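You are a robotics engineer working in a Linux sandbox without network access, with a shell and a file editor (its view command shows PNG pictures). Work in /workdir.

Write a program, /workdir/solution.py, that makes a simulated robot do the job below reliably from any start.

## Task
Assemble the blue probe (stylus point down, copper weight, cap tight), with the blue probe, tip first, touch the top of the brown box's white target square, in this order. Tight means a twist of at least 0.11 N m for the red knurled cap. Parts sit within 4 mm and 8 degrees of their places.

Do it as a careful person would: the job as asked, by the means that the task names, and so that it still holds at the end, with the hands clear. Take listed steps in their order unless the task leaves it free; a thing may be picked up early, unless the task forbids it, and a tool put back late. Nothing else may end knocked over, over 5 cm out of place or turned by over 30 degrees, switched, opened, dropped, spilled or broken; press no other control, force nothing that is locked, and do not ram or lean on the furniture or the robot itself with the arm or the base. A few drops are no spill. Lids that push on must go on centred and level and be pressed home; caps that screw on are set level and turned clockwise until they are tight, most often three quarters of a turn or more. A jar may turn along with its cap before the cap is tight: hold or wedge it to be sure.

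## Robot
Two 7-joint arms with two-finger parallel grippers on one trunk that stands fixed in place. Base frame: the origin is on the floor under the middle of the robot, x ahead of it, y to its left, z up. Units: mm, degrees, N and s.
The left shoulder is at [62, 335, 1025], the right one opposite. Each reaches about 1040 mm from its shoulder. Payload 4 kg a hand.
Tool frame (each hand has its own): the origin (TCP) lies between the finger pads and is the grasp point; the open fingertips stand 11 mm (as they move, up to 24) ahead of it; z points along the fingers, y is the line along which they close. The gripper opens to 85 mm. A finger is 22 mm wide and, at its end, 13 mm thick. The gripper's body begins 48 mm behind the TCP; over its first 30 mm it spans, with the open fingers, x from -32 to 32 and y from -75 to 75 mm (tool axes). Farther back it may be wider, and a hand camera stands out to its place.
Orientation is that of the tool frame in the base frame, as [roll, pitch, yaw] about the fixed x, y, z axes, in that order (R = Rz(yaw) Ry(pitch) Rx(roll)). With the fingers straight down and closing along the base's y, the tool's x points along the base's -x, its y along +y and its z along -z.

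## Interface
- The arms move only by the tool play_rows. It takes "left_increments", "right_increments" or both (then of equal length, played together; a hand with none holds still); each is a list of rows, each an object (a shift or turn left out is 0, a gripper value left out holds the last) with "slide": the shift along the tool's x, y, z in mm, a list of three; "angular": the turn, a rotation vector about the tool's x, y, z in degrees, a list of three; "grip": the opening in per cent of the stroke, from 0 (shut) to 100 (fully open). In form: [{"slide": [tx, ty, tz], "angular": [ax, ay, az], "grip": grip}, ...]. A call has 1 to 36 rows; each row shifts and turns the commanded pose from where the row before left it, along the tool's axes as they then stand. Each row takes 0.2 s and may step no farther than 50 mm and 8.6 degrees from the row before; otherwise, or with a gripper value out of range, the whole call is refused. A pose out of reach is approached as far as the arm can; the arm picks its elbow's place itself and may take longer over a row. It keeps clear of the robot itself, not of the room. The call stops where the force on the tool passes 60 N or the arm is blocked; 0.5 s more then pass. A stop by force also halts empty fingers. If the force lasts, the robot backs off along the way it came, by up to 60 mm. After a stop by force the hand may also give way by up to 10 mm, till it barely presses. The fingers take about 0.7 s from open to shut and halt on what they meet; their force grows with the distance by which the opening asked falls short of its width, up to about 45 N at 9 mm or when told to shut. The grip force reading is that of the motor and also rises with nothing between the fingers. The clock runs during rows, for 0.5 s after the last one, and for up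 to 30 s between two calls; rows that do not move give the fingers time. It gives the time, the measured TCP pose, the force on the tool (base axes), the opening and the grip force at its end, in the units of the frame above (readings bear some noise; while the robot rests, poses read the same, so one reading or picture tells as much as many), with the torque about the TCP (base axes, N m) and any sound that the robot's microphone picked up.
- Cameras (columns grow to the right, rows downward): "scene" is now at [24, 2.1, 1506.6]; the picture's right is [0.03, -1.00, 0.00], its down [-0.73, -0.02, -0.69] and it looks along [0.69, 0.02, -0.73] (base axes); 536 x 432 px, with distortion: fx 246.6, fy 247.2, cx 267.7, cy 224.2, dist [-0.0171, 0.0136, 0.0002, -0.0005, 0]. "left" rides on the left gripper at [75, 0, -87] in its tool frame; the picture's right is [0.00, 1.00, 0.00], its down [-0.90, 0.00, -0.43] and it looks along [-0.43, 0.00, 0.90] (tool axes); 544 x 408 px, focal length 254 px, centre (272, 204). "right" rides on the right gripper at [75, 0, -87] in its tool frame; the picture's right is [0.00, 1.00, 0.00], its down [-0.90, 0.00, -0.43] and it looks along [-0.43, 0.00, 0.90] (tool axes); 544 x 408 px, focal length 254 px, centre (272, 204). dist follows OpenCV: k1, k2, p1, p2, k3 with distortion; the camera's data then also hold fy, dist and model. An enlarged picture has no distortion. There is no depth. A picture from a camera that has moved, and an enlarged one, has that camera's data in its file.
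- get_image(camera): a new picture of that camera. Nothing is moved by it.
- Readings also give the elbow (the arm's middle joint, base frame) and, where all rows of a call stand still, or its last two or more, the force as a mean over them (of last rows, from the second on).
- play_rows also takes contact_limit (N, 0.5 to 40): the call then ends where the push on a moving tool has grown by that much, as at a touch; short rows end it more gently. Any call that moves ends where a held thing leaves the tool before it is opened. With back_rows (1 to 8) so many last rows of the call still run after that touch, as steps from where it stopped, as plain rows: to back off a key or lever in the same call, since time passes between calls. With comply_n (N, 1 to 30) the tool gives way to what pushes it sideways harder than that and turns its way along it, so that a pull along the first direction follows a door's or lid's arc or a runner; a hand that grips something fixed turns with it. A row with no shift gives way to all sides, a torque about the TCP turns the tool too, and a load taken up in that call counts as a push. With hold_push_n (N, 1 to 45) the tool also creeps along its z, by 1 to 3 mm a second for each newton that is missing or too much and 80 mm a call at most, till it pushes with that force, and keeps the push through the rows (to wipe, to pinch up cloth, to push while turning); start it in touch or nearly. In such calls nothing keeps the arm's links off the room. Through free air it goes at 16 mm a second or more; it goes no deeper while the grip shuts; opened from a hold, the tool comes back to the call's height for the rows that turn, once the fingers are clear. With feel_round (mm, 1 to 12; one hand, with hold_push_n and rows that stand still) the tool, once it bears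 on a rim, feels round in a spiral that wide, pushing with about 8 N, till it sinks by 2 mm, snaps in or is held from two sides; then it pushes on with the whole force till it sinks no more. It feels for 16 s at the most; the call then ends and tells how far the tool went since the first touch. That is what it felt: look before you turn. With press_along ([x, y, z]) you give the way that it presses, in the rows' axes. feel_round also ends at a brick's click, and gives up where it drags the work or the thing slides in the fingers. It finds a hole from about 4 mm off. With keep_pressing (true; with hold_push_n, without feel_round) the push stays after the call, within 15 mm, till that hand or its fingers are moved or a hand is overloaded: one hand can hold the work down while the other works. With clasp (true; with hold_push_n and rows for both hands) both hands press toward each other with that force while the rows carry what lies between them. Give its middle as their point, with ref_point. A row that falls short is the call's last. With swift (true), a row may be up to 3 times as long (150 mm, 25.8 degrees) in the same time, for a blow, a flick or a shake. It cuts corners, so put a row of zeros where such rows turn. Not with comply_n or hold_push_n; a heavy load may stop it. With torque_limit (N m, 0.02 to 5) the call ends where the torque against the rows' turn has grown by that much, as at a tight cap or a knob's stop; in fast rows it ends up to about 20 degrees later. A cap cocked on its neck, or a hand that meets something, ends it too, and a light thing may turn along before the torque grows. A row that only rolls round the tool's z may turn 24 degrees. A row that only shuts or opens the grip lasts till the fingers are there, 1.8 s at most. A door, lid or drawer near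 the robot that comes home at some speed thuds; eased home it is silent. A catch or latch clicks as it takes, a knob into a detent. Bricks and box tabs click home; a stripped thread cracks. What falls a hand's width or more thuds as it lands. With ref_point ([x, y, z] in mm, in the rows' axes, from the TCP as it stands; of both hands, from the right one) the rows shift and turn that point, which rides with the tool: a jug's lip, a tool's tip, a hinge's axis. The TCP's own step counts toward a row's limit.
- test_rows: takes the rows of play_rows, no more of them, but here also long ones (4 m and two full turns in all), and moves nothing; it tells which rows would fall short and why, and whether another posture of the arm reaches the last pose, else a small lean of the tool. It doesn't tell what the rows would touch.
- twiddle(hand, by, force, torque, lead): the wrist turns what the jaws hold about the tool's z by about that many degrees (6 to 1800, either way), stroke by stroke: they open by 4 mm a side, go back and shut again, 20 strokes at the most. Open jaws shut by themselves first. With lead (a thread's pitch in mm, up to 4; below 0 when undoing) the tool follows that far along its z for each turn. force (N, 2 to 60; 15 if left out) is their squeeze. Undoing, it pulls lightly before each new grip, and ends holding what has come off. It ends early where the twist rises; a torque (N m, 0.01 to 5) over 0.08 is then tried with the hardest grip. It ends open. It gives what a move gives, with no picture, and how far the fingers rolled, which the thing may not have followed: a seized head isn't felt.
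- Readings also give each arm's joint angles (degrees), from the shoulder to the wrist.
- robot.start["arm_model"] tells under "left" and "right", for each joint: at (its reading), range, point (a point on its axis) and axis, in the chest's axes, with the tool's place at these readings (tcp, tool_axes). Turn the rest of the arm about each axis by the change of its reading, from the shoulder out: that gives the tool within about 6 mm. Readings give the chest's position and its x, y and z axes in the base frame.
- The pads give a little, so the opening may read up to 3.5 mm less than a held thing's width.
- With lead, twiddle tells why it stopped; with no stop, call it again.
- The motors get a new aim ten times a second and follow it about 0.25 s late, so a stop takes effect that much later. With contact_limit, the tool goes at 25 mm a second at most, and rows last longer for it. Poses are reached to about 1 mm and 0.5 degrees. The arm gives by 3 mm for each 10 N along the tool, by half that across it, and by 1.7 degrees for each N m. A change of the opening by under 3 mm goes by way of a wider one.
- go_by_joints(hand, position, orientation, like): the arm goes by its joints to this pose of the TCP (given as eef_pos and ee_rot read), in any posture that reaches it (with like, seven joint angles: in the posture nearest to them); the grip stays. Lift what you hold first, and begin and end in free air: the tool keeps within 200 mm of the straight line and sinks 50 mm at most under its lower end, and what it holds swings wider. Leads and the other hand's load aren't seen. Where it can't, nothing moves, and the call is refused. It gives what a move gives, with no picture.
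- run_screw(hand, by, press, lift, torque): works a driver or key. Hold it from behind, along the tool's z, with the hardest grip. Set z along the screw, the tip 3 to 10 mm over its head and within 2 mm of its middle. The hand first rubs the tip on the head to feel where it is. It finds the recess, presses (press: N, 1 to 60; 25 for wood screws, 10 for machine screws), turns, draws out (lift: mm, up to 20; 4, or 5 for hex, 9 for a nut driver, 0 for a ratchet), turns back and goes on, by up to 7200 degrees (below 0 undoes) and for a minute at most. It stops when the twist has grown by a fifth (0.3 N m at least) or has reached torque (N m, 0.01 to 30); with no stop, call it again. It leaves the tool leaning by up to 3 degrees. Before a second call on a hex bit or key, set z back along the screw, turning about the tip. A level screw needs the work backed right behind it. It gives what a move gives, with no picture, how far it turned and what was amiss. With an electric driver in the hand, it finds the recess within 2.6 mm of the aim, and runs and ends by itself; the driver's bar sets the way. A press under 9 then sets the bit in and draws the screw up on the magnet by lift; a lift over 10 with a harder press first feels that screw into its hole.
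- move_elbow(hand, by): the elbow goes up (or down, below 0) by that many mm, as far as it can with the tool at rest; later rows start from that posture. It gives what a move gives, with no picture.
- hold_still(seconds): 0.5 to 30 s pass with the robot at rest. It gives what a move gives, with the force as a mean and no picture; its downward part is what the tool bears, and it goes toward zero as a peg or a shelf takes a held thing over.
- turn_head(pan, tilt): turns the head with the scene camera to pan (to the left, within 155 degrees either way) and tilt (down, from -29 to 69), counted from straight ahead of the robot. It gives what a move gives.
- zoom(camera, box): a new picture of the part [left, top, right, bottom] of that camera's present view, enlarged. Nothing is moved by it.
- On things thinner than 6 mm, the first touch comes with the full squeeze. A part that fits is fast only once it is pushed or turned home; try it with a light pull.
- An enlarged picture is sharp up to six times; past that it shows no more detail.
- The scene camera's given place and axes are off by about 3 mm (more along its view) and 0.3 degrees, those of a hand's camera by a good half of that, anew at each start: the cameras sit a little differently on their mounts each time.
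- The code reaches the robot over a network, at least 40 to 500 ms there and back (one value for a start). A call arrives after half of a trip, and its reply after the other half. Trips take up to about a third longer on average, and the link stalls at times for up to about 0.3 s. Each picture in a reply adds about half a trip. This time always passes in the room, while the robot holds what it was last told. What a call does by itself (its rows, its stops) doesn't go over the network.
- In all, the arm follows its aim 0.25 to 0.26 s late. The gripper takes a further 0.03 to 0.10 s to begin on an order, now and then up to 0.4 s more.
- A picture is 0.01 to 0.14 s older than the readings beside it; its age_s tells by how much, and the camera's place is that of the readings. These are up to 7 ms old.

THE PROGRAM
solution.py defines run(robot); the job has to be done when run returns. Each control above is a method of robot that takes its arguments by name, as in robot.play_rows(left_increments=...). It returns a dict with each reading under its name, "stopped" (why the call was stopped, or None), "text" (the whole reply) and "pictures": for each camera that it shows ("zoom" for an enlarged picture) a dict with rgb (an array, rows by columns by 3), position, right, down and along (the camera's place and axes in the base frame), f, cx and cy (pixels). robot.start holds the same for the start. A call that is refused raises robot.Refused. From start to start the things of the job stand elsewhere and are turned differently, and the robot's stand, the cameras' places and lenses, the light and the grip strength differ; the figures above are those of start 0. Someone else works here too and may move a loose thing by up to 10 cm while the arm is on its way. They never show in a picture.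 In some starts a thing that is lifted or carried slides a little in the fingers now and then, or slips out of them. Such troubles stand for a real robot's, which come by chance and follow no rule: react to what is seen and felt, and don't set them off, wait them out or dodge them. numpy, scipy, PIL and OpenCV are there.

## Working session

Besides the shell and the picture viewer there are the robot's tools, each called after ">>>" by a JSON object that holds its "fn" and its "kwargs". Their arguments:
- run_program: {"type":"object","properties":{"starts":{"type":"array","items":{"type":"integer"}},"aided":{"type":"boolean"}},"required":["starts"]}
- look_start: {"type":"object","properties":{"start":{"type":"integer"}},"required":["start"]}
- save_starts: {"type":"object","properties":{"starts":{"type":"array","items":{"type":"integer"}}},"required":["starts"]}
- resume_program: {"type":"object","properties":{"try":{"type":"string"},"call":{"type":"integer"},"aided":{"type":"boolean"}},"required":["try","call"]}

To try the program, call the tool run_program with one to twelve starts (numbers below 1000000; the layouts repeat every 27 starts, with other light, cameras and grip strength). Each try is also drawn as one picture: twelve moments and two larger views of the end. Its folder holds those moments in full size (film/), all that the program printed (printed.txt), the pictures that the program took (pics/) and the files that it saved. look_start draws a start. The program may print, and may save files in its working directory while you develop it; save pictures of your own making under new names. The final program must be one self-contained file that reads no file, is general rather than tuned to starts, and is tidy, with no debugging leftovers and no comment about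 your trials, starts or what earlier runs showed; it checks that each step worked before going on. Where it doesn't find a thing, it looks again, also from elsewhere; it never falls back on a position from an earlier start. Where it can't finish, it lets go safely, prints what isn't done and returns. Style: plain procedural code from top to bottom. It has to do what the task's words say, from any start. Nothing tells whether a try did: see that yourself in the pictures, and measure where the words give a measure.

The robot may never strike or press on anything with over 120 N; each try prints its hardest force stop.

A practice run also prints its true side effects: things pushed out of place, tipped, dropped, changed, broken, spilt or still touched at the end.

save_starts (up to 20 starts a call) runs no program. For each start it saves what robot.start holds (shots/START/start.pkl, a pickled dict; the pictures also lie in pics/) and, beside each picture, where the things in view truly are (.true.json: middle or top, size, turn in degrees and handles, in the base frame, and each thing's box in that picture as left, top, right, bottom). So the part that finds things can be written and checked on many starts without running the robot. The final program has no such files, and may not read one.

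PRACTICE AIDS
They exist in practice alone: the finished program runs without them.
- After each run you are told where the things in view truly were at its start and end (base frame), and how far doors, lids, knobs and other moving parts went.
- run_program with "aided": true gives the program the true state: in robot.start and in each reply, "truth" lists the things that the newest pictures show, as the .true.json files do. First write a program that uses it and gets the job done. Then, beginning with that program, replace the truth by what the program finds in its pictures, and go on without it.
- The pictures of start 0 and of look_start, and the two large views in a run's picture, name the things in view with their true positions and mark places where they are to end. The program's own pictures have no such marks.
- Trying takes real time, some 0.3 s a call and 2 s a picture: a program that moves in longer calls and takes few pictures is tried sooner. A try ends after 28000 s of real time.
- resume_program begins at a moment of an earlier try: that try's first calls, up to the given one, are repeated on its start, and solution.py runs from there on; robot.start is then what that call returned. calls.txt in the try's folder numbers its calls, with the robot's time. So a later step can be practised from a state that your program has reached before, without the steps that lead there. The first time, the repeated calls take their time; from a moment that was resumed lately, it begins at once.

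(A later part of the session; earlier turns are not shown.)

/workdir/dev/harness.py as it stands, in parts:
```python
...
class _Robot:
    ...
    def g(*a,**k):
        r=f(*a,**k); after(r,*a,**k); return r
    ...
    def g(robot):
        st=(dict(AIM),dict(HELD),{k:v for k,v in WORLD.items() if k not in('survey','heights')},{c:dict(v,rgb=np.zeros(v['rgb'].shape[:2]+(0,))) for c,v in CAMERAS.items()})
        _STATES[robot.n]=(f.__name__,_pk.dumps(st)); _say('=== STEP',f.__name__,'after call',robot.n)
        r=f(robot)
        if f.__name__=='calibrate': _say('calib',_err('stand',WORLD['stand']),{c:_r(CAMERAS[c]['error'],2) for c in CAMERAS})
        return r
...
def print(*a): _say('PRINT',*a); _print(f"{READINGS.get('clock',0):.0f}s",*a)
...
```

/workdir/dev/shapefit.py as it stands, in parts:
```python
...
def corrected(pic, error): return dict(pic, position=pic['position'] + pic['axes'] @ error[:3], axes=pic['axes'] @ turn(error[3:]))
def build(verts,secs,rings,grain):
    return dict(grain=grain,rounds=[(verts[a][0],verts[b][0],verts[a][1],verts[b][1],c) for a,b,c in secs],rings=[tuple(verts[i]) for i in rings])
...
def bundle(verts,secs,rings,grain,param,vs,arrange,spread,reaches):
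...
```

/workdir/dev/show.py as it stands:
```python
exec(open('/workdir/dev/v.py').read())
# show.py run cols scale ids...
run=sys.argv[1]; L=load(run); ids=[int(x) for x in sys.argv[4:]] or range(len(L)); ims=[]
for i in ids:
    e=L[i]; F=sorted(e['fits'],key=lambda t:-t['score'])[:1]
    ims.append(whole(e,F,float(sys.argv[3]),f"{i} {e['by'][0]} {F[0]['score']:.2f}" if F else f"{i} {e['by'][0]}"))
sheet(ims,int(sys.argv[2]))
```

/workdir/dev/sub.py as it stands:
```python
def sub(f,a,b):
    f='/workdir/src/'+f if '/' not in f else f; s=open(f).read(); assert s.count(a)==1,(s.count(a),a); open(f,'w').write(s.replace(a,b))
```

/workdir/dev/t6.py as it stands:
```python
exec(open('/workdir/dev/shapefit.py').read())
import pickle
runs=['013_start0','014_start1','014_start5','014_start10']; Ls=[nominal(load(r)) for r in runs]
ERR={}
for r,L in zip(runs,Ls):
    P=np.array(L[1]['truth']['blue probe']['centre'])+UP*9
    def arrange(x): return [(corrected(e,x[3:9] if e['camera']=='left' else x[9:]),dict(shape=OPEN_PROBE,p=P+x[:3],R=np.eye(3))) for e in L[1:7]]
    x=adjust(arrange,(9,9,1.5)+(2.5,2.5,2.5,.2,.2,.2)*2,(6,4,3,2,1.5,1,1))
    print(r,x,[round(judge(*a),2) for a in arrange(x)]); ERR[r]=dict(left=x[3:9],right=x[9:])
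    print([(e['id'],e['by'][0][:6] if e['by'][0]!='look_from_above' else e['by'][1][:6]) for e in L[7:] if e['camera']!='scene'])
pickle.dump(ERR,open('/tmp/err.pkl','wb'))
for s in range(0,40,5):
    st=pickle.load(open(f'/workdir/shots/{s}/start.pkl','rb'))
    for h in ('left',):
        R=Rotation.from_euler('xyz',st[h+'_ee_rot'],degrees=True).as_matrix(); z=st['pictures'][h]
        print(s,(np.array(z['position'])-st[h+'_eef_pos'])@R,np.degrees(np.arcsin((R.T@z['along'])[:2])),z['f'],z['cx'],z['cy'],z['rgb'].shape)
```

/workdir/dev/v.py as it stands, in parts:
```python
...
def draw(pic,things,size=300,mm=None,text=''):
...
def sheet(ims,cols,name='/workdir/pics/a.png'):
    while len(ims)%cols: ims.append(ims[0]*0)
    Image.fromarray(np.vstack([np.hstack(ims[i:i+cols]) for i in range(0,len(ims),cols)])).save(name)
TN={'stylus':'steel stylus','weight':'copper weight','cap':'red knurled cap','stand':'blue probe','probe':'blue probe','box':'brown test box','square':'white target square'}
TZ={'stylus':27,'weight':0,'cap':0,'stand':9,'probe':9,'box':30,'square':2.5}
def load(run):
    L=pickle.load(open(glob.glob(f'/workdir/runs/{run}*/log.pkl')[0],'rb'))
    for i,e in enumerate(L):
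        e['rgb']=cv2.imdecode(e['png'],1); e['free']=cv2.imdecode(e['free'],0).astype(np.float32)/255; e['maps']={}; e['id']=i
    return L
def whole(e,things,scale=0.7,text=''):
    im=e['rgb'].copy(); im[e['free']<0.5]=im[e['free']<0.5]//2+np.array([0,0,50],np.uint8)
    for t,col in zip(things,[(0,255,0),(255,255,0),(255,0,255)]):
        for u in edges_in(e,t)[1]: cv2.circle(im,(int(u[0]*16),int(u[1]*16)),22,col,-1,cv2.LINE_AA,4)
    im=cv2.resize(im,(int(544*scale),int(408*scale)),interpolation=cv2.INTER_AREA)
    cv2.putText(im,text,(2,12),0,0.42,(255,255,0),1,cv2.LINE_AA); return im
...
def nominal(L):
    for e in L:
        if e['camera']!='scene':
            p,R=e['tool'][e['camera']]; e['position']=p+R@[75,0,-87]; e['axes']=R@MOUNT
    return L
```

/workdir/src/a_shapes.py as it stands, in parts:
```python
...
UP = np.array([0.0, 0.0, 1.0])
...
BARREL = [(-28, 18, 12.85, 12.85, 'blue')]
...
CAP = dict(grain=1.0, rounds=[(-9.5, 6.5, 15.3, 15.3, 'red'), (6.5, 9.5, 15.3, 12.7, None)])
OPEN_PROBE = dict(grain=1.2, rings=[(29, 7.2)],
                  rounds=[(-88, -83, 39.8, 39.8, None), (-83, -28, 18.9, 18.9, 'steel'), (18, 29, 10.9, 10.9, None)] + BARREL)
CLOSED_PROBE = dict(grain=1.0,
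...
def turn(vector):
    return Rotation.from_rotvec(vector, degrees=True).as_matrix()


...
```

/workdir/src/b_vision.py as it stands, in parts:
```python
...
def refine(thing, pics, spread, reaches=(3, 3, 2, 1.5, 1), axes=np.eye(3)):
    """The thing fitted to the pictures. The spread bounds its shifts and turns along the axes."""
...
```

View /workdir/pics/a.png

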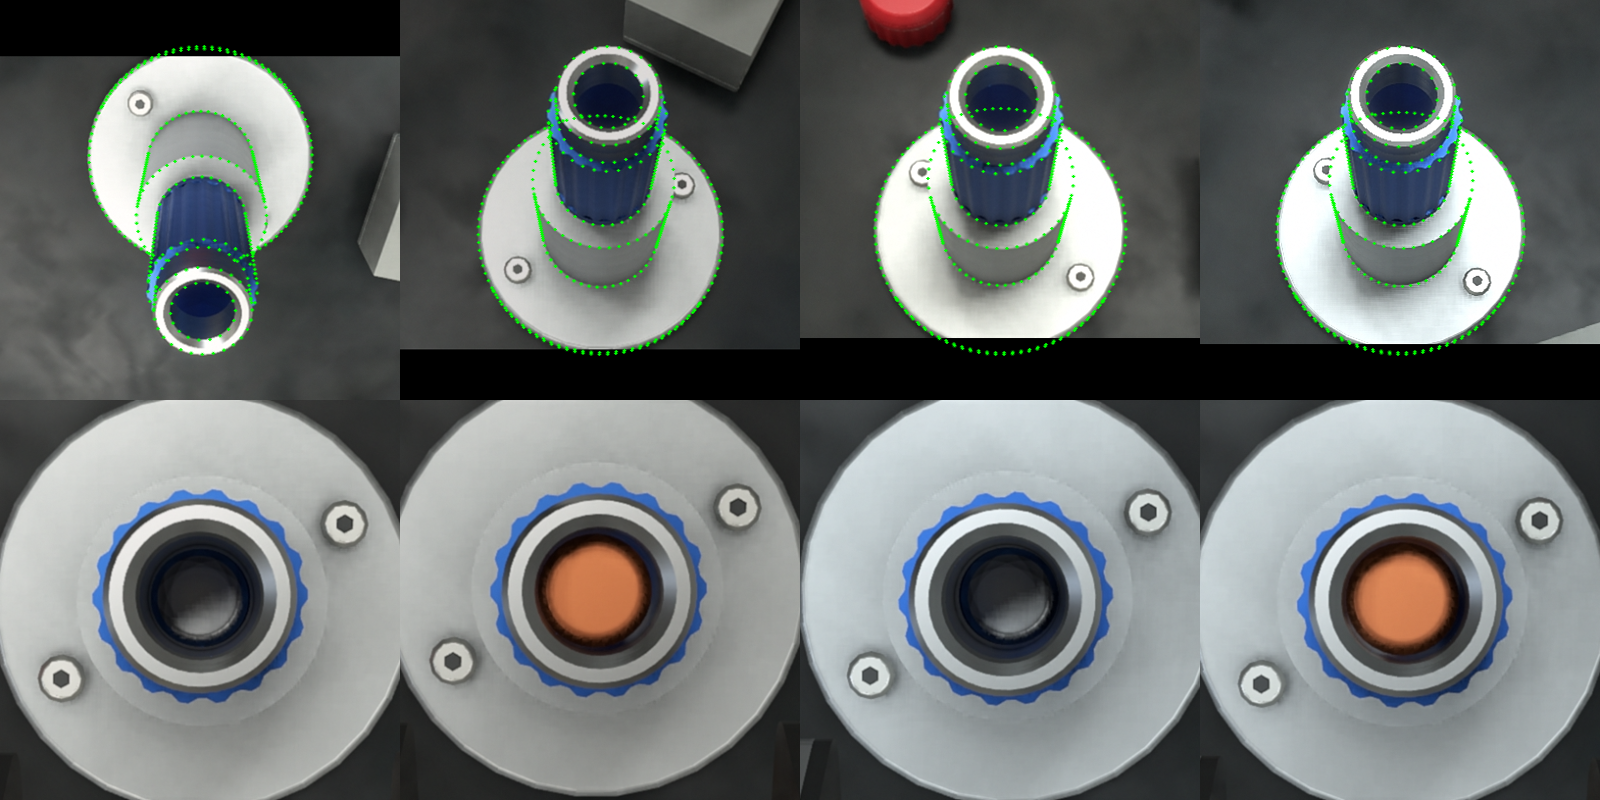

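```bash
cd /workdir && python - <<'E'
exec(open('/workdir/dev/sub.py').read())
sub('a_shapes.py','''rings=[(29, 7.2)],
                  rounds=[(-88, -83, 39.8, 39.8, None), (-83, -28, 18.9, 18.9, 'steel'), (18, 29, 10.9, 10.9, None)] + BARREL)''','''rings=[(29, 8.7)],
                  rounds=[(-88, -83, 39.8, 39.8, None), (-83, -28, 18.9, 18.9, 'steel'),
                          (18, 28.2, 11.2, 11.2, None), (28.2, 29, 11.2, 10.5, None)] + BARREL)''')
E
python dev/t6.py | grep -v '^\[\|^[0-9]* \[' ; cat > dev/t8.py <<'E'
exec(open('/workdir/dev/shapefit.py').read())
import pickle,sys
ERR=pickle.load(open('/tmp/err.pkl','rb'))
runs=['013_start0','014_start1','014_start5','014_start10']; Ls={r:nominal(load(r)) for r in runs}
def do(name,sets,secs,param,vs,grain):
    T=[]
    for r,ids in sets:
        L=Ls[r]; f=max(L[ids[1]]['fits'],key=lambda t:t['score']); tr=L[ids[1]]['truth'][TN[name]]
        T.append(([corrected(L[i],ERR[r][L[i]['camera']]) for i in ids],np.array(tr['centre'])+f['R'][:,2]*TZ[name],f['R']))
    def arrange(x): return [(pic,p+x[6*k:6*k+3],turn(x[6*k+3:6*k+6])@R) for k,(pics,p,R) in enumerate(T) for pic in pics]
    V,x=bundle(None,secs,[],grain,param,vs,arrange,[1,1,0.2,2,2,.1]*len(T),(2,2,1.5,1,1,0.7,0.7,0.5))
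    print(name,x.reshape(-1,6))
    S=build(V,secs,[],grain); return [draw(pic,[dict(shape=S,p=p,R=R)],size=320) for pic,p,R in arrange(x)[:5]]
ims=do('stylus',[(r,(9,10,11)) for r in runs],[(0,1,'steel'),(2,3,'steel'),(3,4,None)],
   lambda v:np.array([(-36,3+v[0]),(-8+v[1],3+v[0]),(-8+v[1],6.6+v[2]),(7+v[3]+v[4],6.6+v[2]),(8+v[4],5.6+v[5])]),[1,2,1,.4,1,1],0.8)
ims+=do('weight',[(r,(17,18,19)) for r in runs],[(0,1,None),(1,2,'copper'),(2,3,None)],
   lambda v:np.array([(-14-v[0],5.7+v[2]),(-13-v[0]-v[3],6.7+v[1]),(13+v[0]+v[3],6.7+v[1]),(14+v[0],5.7+v[2])]),[1,1,1,.5],0.8)
ims+=do('cap',[('013_start0',(30,31,32)),('014_start1',(26,27,28)),('014_start5',(30,31,32)),('014_start5',(37,38,39))],[(0,1,'red'),(1,2,None)],
   lambda v:np.array([(-9.5+v[0],15.3+v[1]),(6.5+v[2],15.3+v[1]),(9.5+v[3],12.7+v[4])]),[1,1,1,1,1],1)
sheet(ims,5)
E
python dev/t8.py
```

```text
013_start0 [-0.    0.01  0.59 -0.2   0.53  0.43 -0.06 -0.03  0.01 -0.4   0.01 -1.03  0.02  0.03  0.02] [0.8, 0.62, 0.74, 0.74, 0.32, 0.58]
014_start1 [ 0.34 -0.42  0.93  1.78  1.29 -1.37 -0.06  0.01 -0.01 -0.63  1.    1.6  -0.08 -0.03  0.01] [0.79, 0.67, 0.83, 0.71, 0.75, 0.8]
014_start5 [ 0.08  0.06  0.27 -0.91  0.14 -1.66 -0.03 -0.01 -0.03  1.16  0.1   1.19 -0.04  0.01 -0.01] [0.79, 0.71, 0.79, 0.77, 0.56, 0.79]
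014_start10 [-0.42 -0.58  0.36 -0.14  0.9  -0.44 -0.08 -0.04  0.01 -0.18  0.17 -0.8  -0.01  0.    0.  ] [0.74, 0.79, 0.77, 0.82, 0.61, 0.74]
  vertex [-36.     3.97] n 94 merit 0.70 mad 0.08
  vertex [-11.08   5.98] n 130 merit 0.34 mad 0.24
  vertex [6.78 5.98] n 264 merit 0.70 mad 0.11
  vertex [6.99 5.98] n 264 merit 0.71 mad 0.11
stylus [[ 0.78 -0.14 -0.1  -0.25  1.33 -0.  ]
 [ 0.1   0.63  0.02 -1.94  0.86  0.  ]
 [-0.18 -0.73 -0.05 -0.33  0.81 -0.  ]
 [-0.63 -0.01 -0.04  0.1  -2.22  0.  ]]
  vertex [-13.89   5.93] n 54 merit 0.54 mad 0.09
  vertex [-13.    6.8] n 153 merit 0.52 mad 0.17
  vertex [13.   6.8] n 265 merit 0.51 mad 0.13
  vertex [13.89  5.93] n 231 merit 0.55 mad 0.20
weight [[ 0.1  -0.37  0.06  0.1  -0.22  0.  ]
 [ 0.35 -0.17 -0.25  0.02 -0.   -0.  ]
 [ 0.51 -0.25  0.09  0.08 -0.08  0.  ]
 [ 0.18  0.38 -0.42 -0.13 -0.11  0.02]]
  vertex [-7.63 15.64] n 233 merit 0.46 mad 0.22
  vertex [ 6.28 15.64] n 540 merit 0.55 mad 0.16
  vertex [ 9.78 12.82] n 444 merit 0.59 mad 0.13
cap [[ 0.06  0.13 -0.01 -0.13  0.18  0.  ]
 [ 0.58  0.04 -0.13  0.26  0.22  0.  ]
 [ 0.15 -0.51  0.04 -0.77  0.5  -0.  ]
 [ 0.27  0.18  0.18 -0.52 -0.02  0.  ]]
```

View /workdir/pics/a.png

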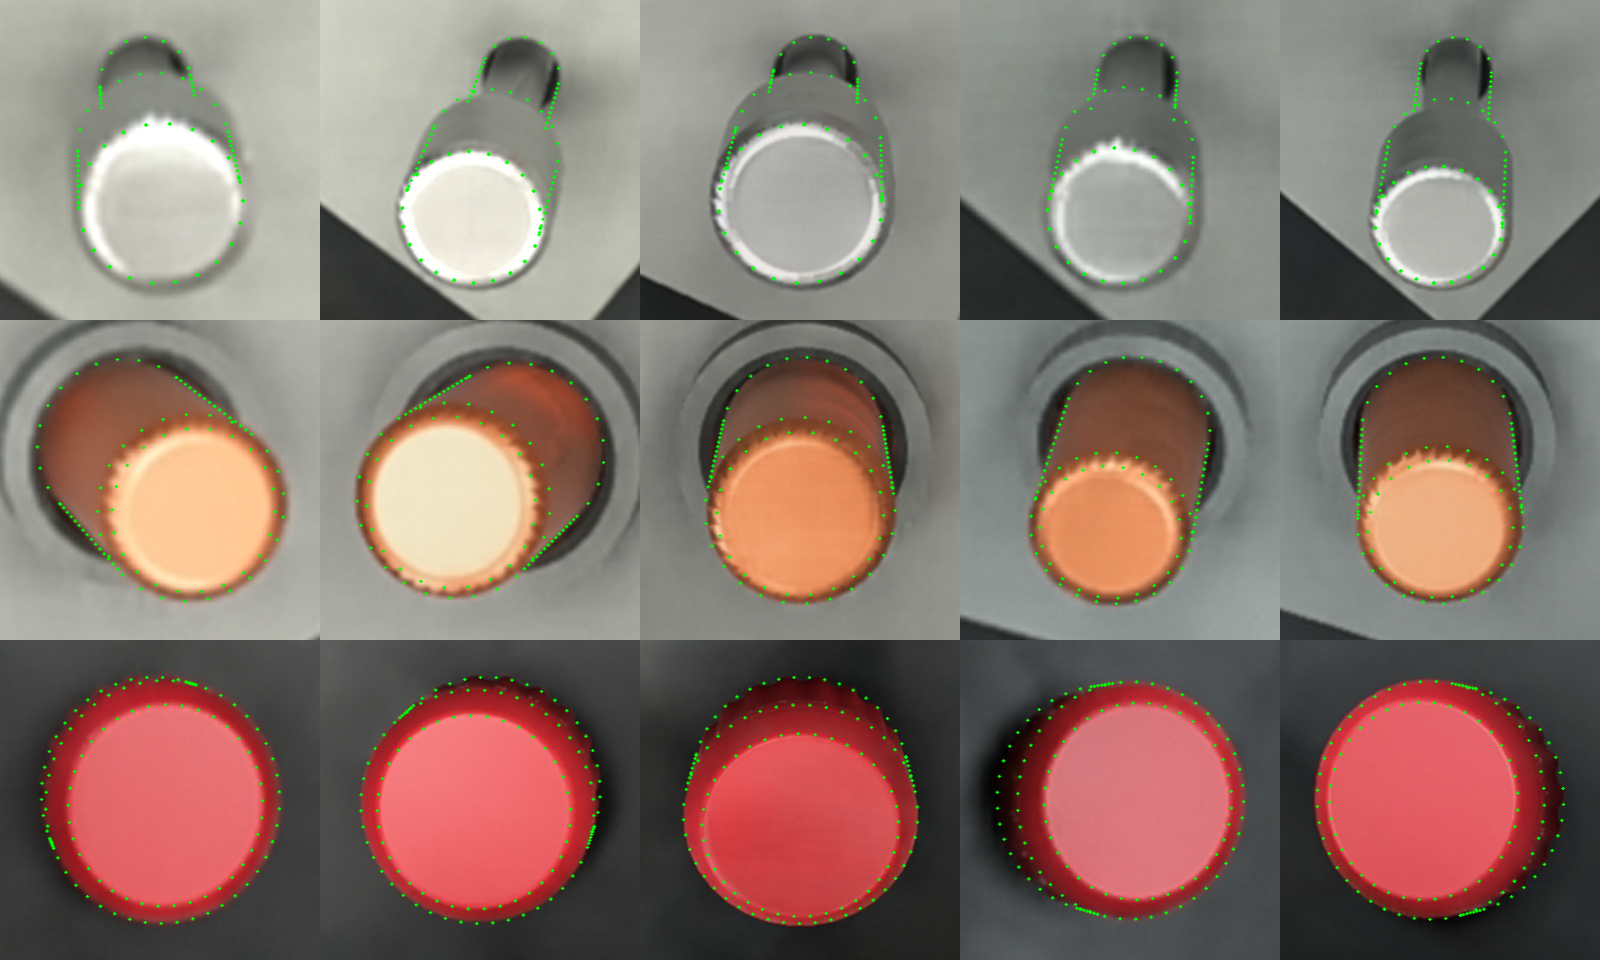

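```bash
cd /workdir && cat > dev/t9.py <<'E'
exec(open('/workdir/dev/shapefit.py').read())
import pickle,sys
ERR=pickle.load(open('/tmp/err.pkl','rb'))
runs=['013_start0','014_start1','014_start5','014_start10']; Ls={r:nominal(load(r)) for r in runs}
for k,v in Ls[runs[0]][9]['truth'].items(): print(k,v.get('size'),end='; ')
HEAD=[(-11,-10,5.9,6.6,None),(-10,6,6.6,6.6,'steel'),(6,7,6.6,5.8,None)]
S=dict(grain=0.8,rounds=[(-61,-55,.5,3,None),(-55,-11,3,3,'steel')]+HEAD)
ims=[]
for i in (12,13):
  for r in runs:
    L=Ls[r]; e=corrected(L[i],ERR[r][L[i]['camera']]); h=e['camera']; p,R=e['tool'][h]; H=L[12]['held'][h]
    t=dict(shape=S,p=p+R@H['p'],R=R@H['R']); ims.append(draw(e,[t],size=400,mm=42))
sheet(ims,4)
E
python dev/t9.py
```

```text
steel stylus [14.0, 14.0, 70.0]; copper weight [14.0, 14.0, 28.0]; red knurled cap [31.0, 31.0, 19.0]; blue probe [26.0, 26.0, 78.0]; white target square [25.0, 25.0, 5.0]; grey stylus rack [100.0, 44.0, 36.0]; blue target square [25.0, 25.0, 5.0]; brown test box [150.0, 110.0, 60.0]; green target square [25.0, 25.0, 5.0]; green test triangle [52.0, 45.0, 14.0]; brass test cylinder [25.0, 25.0, 40.0]; aluminium gauge cube [30.0, 30.0, 30.0]; red test square [40.0, 40.0, 12.0]; grey sample tray [170.0, 150.0, 20.0]; blue test disc [44.0, 44.0, 14.0]; blue camera button None; green start button None; 
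```

View /workdir/pics/a.png

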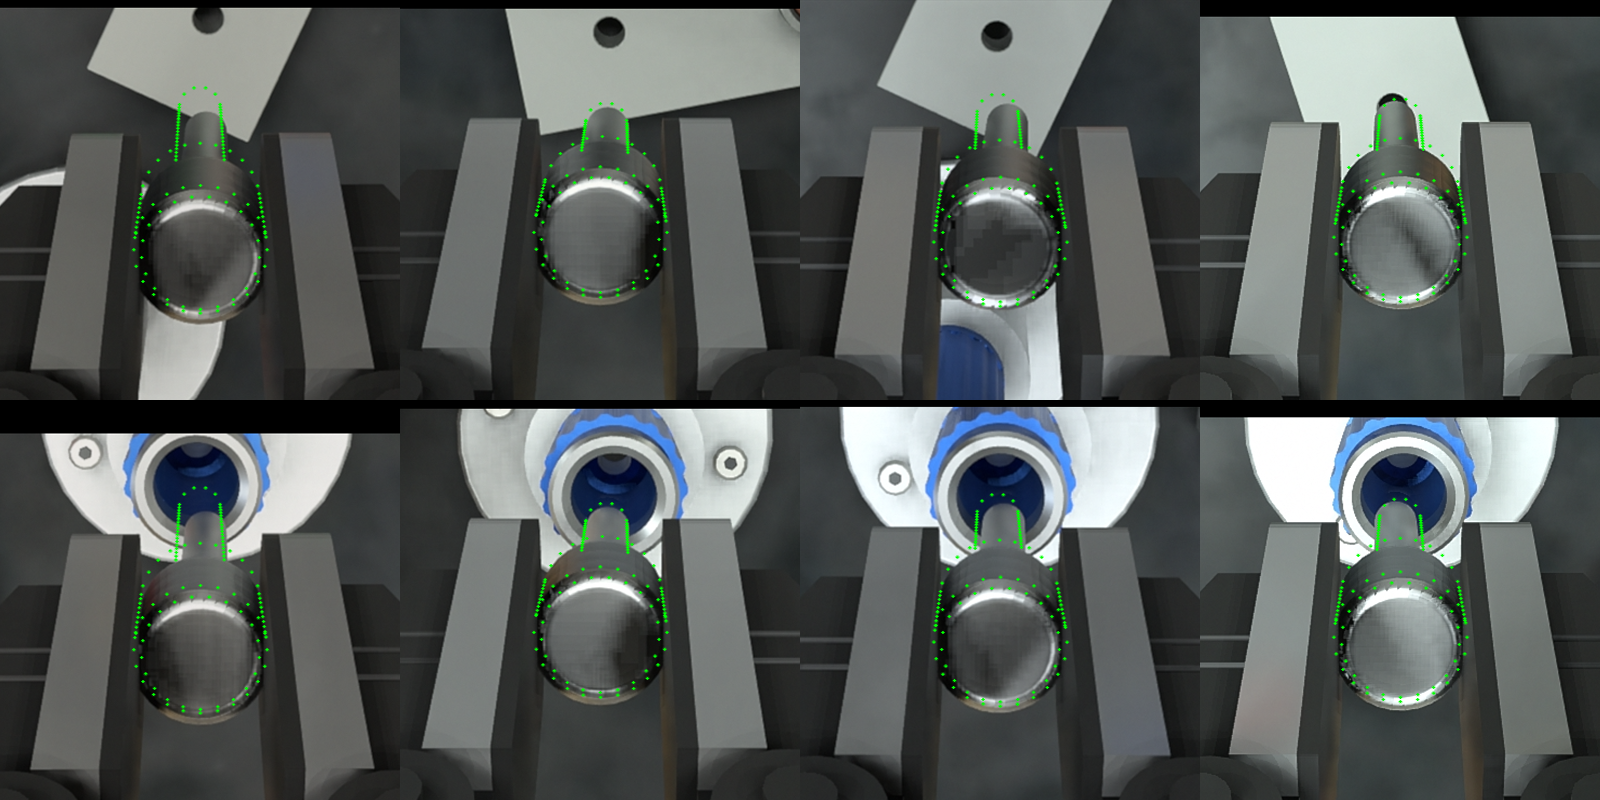

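```bash
cd /workdir && cat > dev/t9.py <<'E'
exec(open('/workdir/dev/shapefit.py').read())
import pickle,sys
ERR=pickle.load(open('/tmp/err.pkl','rb'))
runs=['013_start0','014_start1','014_start5','014_start10']; Ls={r:nominal(load(r)) for r in runs}
def pics(r,ids): return [corrected(Ls[r][i],ERR[r][Ls[r][i]['camera']]) for i in ids]
for top,rt,r0,bot,rs in [(7.5,5.9,6.7,-9,2.6),(7.5,5.9,6.7,-8,2.6),(8,5.7,6.7,-8,2.6),(8,5.9,6.8,-8,2.5),(8,6,6.8,-7,2.5),(8,5.9,6.8,-9,2.5),(8,5.9,6.8,-10,2.5)]:
    HEAD=[(bot,top-.9,r0,r0,'steel'),(top-.9,top,r0,rt,None)]
    S=dict(grain=0.8,rounds=[(-62,-55,.5,rs,None),(-55,bot,rs,rs,'steel')]+HEAD); RS=dict(grain=.8,rounds=[(-36,bot,rs,rs,'steel')]+HEAD)
    print((top,rt,r0,bot,rs))
    for r in runs:
        L=Ls[r]; tr=L[10]['truth']['steel stylus']; c=np.array(tr['centre'])
        t=refine(dict(shape=RS,p=c+UP*27,R=np.eye(3)),pics(r,(9,10)),(5,5,2,4,4,1))
        s=f"  {t['score']:.2f} {t['p']-t['R'][:,2]*27-c} tilt {np.degrees(np.arccos(t['R'][2,2])):.1f}/{tr['tilt']} |"
        for e in pics(r,(12,13)):
            h=e['camera']; p,R=e['tool'][h]; H=L[12]['held'][h]; c=np.array(e['truth']['steel stylus']['centre']); A=R@H['R']
            f=[refine(dict(shape=S,p=p+R@H['p']+A[:,2]*((c+A[:,2]*27-p-R@H['p'])@A[:,2]-k),R=A),[e],(1,.4,1,.5,3,.5),(2,2,1.5,1,1),axes=R) for k in (-4,0,4,8)]
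            s+=f" {np.array([g['score'] for g in f])} {f[1]['p']-f[1]['R'][:,2]*27-c}"
        print(s)
E
python dev/t9.py
```

```text
(7.5, 5.9, 6.7, -9, 2.6)
  0.63 [-0.4   0.64  0.17] tilt 0.6/2 | [0.41 0.38 0.25 0.07] [ 1.01 -0.38  0.12] [ 0.34  0.31  0.19 -0.12] [ 1.15 -0.52  0.05]
  0.61 [0.32 0.22 0.31] tilt 1.0/2 | [0.48 0.39 0.41 0.21] [-0.45  0.26  0.05] [0.42 0.39 0.3  0.35] [-0.07  0.59 -0.05]
  0.69 [ 0.46 -0.22 -0.06] tilt 1.2/2 | [0.34 0.4  0.39 0.29] [ 0.85  0.26 -0.06] [0.45 0.47 0.35 0.19] [-0.5   0.13  0.02]
  0.69 [-0.66  0.41  0.15] tilt 0.5/2 | [0.59 0.57 0.48 0.23] [-0.8  -0.56  0.04] [0.57 0.57 0.43 0.19] [-0.26 -0.14  0.18]
(7.5, 5.9, 6.7, -8, 2.6)
  0.61 [-0.23  0.71  0.05] tilt 0.9/2 | [0.42 0.41 0.29 0.09] [ 0.93 -0.36  0.13] [ 0.29  0.3   0.2  -0.11] [ 1.26 -0.58  0.06]
  0.60 [0.39 0.16 0.23] tilt 1.1/2 | [0.47 0.41 0.42 0.23] [-0.42  0.23  0.05] [0.42 0.4  0.32 0.37] [-0.01  0.55 -0.05]
  0.68 [ 0.29 -0.12 -0.1 ] tilt 1.0/2 | [0.35 0.4  0.41 0.3 ] [ 0.84  0.15 -0.05] [0.43 0.48 0.39 0.19] [-0.41  0.08  0.02]
  0.66 [-0.35  0.46 -0.05] tilt 1.1/2 | [0.6  0.58 0.51 0.26] [-0.76 -0.58  0.05] [0.58 0.57 0.46 0.2 ] [-0.21 -0.16  0.19]
(8, 5.7, 6.7, -8, 2.6)
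  0.61 [-0.18  0.82 -0.28] tilt 1.0/2 | [0.42 0.41 0.33 0.1 ] [ 0.8  -0.31  0.13] [ 0.32  0.26  0.17 -0.08] [ 1.5  -0.64  0.01]
  0.60 [ 0.4   0.13 -0.23] tilt 1.2/2 | [0.47 0.39 0.41 0.29] [-0.38  0.21  0.01] [0.41 0.39 0.31 0.37] [-0.    0.58 -0.11]
  0.68 [ 0.   -0.02 -0.4 ] tilt 0.7/2 | [0.35 0.38 0.42 0.31] [ 0.73 -0.   -0.05] [0.45 0.46 0.46 0.23] [-0.42  0.06 -0.03]
  0.65 [-0.57  0.42 -0.23] tilt 0.6/2 | [0.59 0.57 0.51 0.29] [-0.71 -0.62 -0.01] [0.56 0.53 0.46 0.19] [-0.1  -0.2  -0.06]
(8, 5.9, 6.8, -8, 2.5)
  0.61 [-0.87  0.42  0.11] tilt 0.8/2 | [0.39 0.43 0.29 0.12] [ 0.97 -0.41  0.1 ] [ 0.31  0.3   0.16 -0.08] [ 1.34 -0.52  0.  ]
  0.59 [0.43 0.3  0.2 ] tilt 0.9/2 | [0.46 0.43 0.46 0.3 ] [-0.41  0.23 -0.05] [0.41 0.41 0.33 0.34] [ 0.05  0.56 -0.18]
  0.66 [ 0.12  0.05 -0.34] tilt 0.7/2 | [0.36 0.4  0.47 0.33] [ 0.74  0.08 -0.09] [0.43 0.46 0.36 0.15] [-0.38  0.09 -0.08]
  0.66 [-0.71  0.6  -0.06] tilt 0.7/2 | [0.53 0.57 0.49 0.26] [-0.99 -0.58 -0.04] [0.53 0.54 0.42 0.27] [-0.21 -0.2   0.06]
(8, 6, 6.8, -7, 2.5)
  0.61 [-0.56  0.65 -0.04] tilt 0.4/2 | [0.36 0.47 0.27 0.13] [ 0.95 -0.39  0.09] [ 0.3   0.33  0.19 -0.08] [ 1.18 -0.51 -0.02]
  0.59 [0.48 0.26 0.08] tilt 1.0/2 | [0.43 0.43 0.47 0.3 ] [-0.36  0.21 -0.06] [0.39 0.42 0.35 0.39] [ 0.1   0.55 -0.13]
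  0.67 [ 0.05  0.07 -0.36] tilt 0.6/2 | [0.36 0.41 0.44 0.33] [ 0.7   0.03 -0.09] [0.42 0.47 0.36 0.16] [-0.28  0.02 -0.06]
  0.66 [-0.37  0.55 -0.32] tilt 1.1/2 | [0.55 0.56 0.5  0.25] [-0.7  -0.71 -0.02] [0.53 0.55 0.42 0.29] [-0.11 -0.22  0.04]
(8, 5.9, 6.8, -9, 2.5)
  0.62 [-0.93  0.39  0.2 ] tilt 0.9/2 | [0.41 0.41 0.27 0.11] [ 1.   -0.43  0.1 ] [ 0.36  0.29  0.15 -0.08] [ 1.41 -0.49  0.  ]
  0.61 [0.22 0.7  0.34] tilt 0.2/2 | [0.46 0.42 0.45 0.28] [-0.44  0.28 -0.07] [0.41 0.41 0.32 0.32] [ 0.02  0.57 -0.17]
  0.66 [ 0.   0.1 -0.4] tilt 0.7/2 | [0.36 0.4  0.45 0.31] [ 0.74  0.13 -0.09] [0.44 0.45 0.33 0.16] [-0.35  0.06 -0.08]
  0.67 [-0.82  0.6   0.08] tilt 0.7/2 | [0.52 0.55 0.48 0.25] [-1.15 -0.51 -0.06] [0.52 0.53 0.42 0.25] [-0.2  -0.2   0.06]
(8, 5.9, 6.8, -10, 2.5)
  0.64 [-0.94  0.32  0.29] tilt 1.0/2 | [0.43 0.38 0.27 0.12] [ 1.07 -0.46  0.11] [ 0.39  0.27  0.15 -0.07] [ 1.49 -0.52  0.01]
  0.58 [0.36 0.47 0.15] tilt 0.6/2 | [0.46 0.4  0.45 0.27] [-0.44  0.29 -0.08] [0.41 0.39 0.29 0.31] [ 0.03  0.58 -0.16]
  0.64 [ 0.37 -0.06 -0.45] tilt 0.9/2 | [0.34 0.4  0.41 0.3 ] [ 0.76  0.13 -0.1 ] [0.43 0.43 0.31 0.16] [-0.27 -0.   -0.07]
  0.70 [-0.82  0.78  0.02] tilt 0.9/2 | [0.51 0.55 0.45 0.25] [-1.1  -0.55 -0.05] [0.52 0.53 0.42 0.24] [-0.17 -0.22  0.07]
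```

```bash
cd /workdir && python dev/show.py 013 4 0.72 43 44 45 46 47 48 49 38; grep -n -A12 'pic 45' runs/013_start0/log.txt | cut -c1-250; grep -B8 'stopped on its way' runs/014_start10/log.txt | cut -c1-250; python - <<'E'
import json,glob
for s in (0,1,2,5,10):
    T=json.load(open(glob.glob(f'/workdir/shots/{s}/pics/*scene.true.json')[0]))
    T=T if isinstance(T,list) else T['things']
    print(s,[(t['name'][:9],[int(v) for v in (t.get('centre') or t.get('top'))]) for t in T if 'button' in t['name'] or 'probe' in t['name'] or 'panel' in t['name'] or 'rack' in t['name']])
E
```

```text
246: 515.6 pic 45 right check_grip<bring_over<touch_square
247- 515.6 grip [-0.0, 0.6, 10.0] 84.7 probe p[711.4, 215.2, 962.3] tilt 0.3 score 0.67 ERR[-1.6, -1.7, 2.3] truetilt 0
248- 517.2    #255 play r [701.2, 212.2, 963.0] [-180.0, -85.0, 30.0] F[-0.2, -0.1, -0.8] gap 25.8 j[48, 58, 4, 86, -20, -50, 7] 
249- 518.4 pic 46 right touch_square<run<run
250- 522.9    #258 play r [700.6, 211.1, 934.6] [-180.0, -85.0, 30.0] F[0.1, -0.3, 0.2] gap 25.8 j[48, 61, 4, 86, -19, -53, 6] ["stopped in row 18 (right hand): the force on the tool changed by as much as was asked; the commanded pose now lies on the
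251- 524.0 pic 47 right touch_square<run<run
252- 525.9    #261 play r [699.6, 211.2, 1049.5] [-180.0, -85.0, 30.0] F[-0.3, 0.3, -0.9] gap 25.8 j[49, 48, 5, 86, -22, -41, 11] 
253- 527.1 pic 48 right check_grip<bring_over<touch_square
254- 527.1 grip [-0.9, 0.7, 10.6] 84.5 probe p[708.8, 216.1, 1048.2] tilt 0.6 score 0.65 ERR[-1.1, -0.9, 1.2] truetilt 0
255- 527.1    #264 test right ok
256- 530.3    #265 play r [600.8, 31.3, 1053.7] [180.0, -85.0, 50.0] F[0.8, -0.2, -1.1] gap 25.8 j[17, 34, -2, 121, 33, -63, -11] 
257- 533.2    #266 play r [602.0, 30.3, 950.0] [180.0, -85.0, 50.0] F[-0.3, 0.1, -1.4] gap 25.8 j[18, 50, -1, 122, 30, -77, -2] 
258- 534.3 pic 49 right check_grip<bring_over<touch_square
 242.4 plan right [788.3, -101.9, 826.3] z [0.19, -0.01, -0.98] x [-0.98, 0.03, -0.19]
 244.8    #141 play r [749.5, -118.7, 1036.2] [-165.0, -15.0, -29.0] F[-0.6, -0.5, -0.7] gap 84.9 j[11, 45, -16, 44, 13, 69, -50] 
 256.0    #142 go_b r [787.9, -101.5, 1035.7] [174.0, 25.0, 176.0] F[0.0, -1.0, -0.1] gap 85.0 j[18, 48, -1, 38, 5, 67, 157] 
 257.3    #143 play r [787.9, -101.7, 976.7] [176.0, 22.0, 177.0] F[-0.1, -0.5, 0.1] gap 85.0 j[18, 51, -1, 42, 6, 63, 157] 
 258.7    #144 play r [788.2, -101.6, 976.3] [176.0, 22.0, 177.0] F[0.0, 0.0, -0.3] gap 32.0 j[18, 52, -1, 42, 6, 63, 157] 
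 264.2    #145 play r [787.9, -101.7, 856.7] [180.0, 11.0, 178.0] F[-0.2, 0.1, 0.2] gap 32.0 j[18, 69, -2, 23, 5, 77, 158] 
 265.3 pic 30 right pick_up<insert<insert_weight
 266.7    #148 play r [787.9, -102.0, 854.9] [180.0, 11.0, 178.0] F[-0.2, -0.4, 0.0] gap 32.0 j[18, 69, -2, 23, 5, 76, 158] ["stopped in row 3 (right hand): the force on the tool changed by as much as was asked; the commanded pose now lies on the row
 266.7 PRINT Setback: the right hand was stopped on its way down
0 [('blue prob', [610, 40, 879])]
1 [('blue prob', [636, 57, 879]), ('grey styl', [534, 7, 818])]
2 [('blue prob', [368, 424, 879]), ('grey styl', [350, 305, 818])]
5 [('blue prob', [560, 40, 879]), ('grey styl', [521, -55, 818])]
10 [('blue prob', [651, 71, 879]), ('grey styl', [742, -56, 818])]
```

View /workdir/pics/a.png

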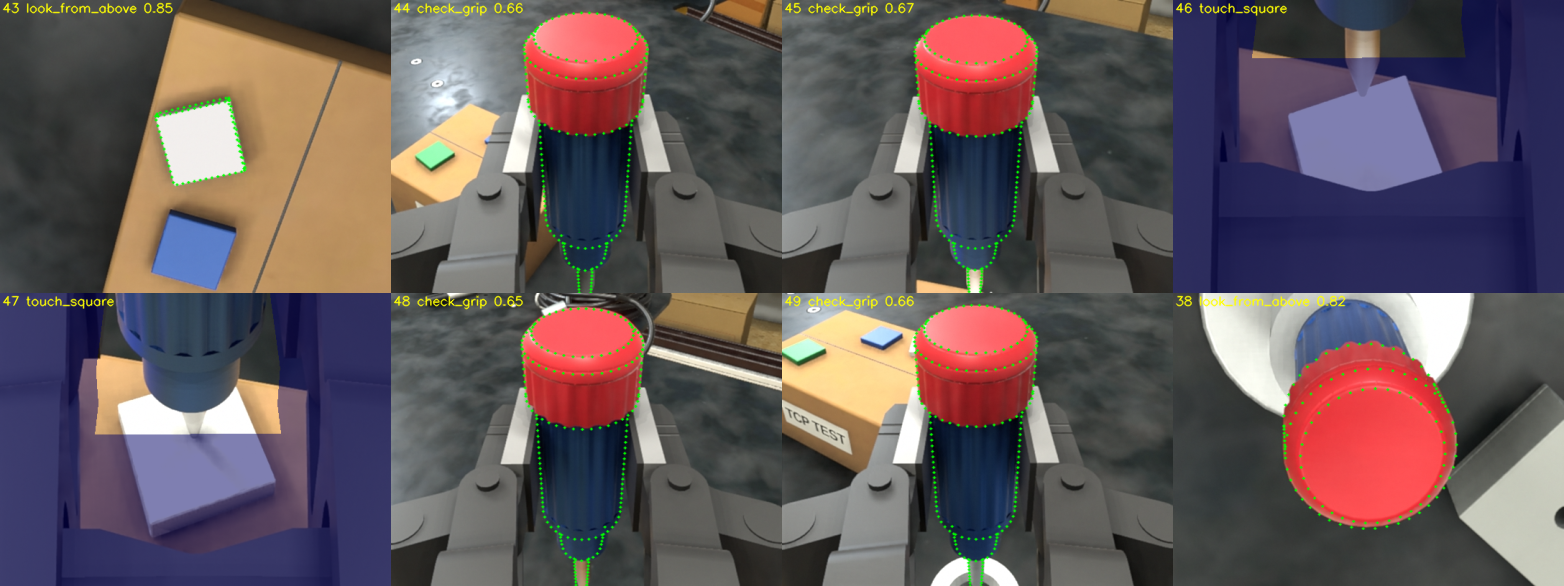

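```bash
cd /workdir && cat > dev/t10.py <<'E'
exec(open('/workdir/dev/v.py').read())
ims=[]
for r in ['013_start0','014_start1','014_start2','014_start5','014_start10']:
    L=load(r); T=L[-1]['truth']
    print(r,[(k[:11],[int(v) for v in (t.get('centre') or t.get('top'))]) for k,t in T.items() if 'button' in k or 'probe' in k or 'tray' in k or 'box' in k or 'stop' in k])
    e=[e for e in L if e['camera']=='scene'][-1 if r=='014_start10' else 0]; ims.append(whole(e,[],0.95,r))
sheet(ims,3)
E
python dev/t10.py
```

```text
013_start0 [('blue probe', [609, 39, 938]), ('brown test ', [664, 239, 830]), ('grey sample', [850, -225, 810]), ('blue camera', [1010, -40, 877]), ('green start', [1010, -115, 877])]
014_start1 [('blue probe', [635, 56, 938]), ('grey sample', [619, -301, 810]), ('brown test ', [713, 169, 830]), ('blue camera', [863, -283, 877]), ('green start', [810, -336, 877])]
014_start2 [('blue probe', [368, 424, 879]), ('brown test ', [316, 578, 830]), ('grey sample', [725, 406, 810]), ('blue camera', [707, 650, 877])]
014_start5 [('blue probe', [560, 40, 879]), ('brown test ', [644, 222, 830]), ('grey sample', [800, -225, 810]), ('blue camera', [960, -40, 877]), ('green start', [960, -115, 877]), ('white reset', [960, -265, 877]), ('black stop ', [960, -190, 877])]
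014_start10 [('blue probe', [651, 70, 879]), ('brown test ', [548, 222, 830]), ('grey sample', [1008, 53, 810]), ('blue camera', [990, 297, 877])]
```

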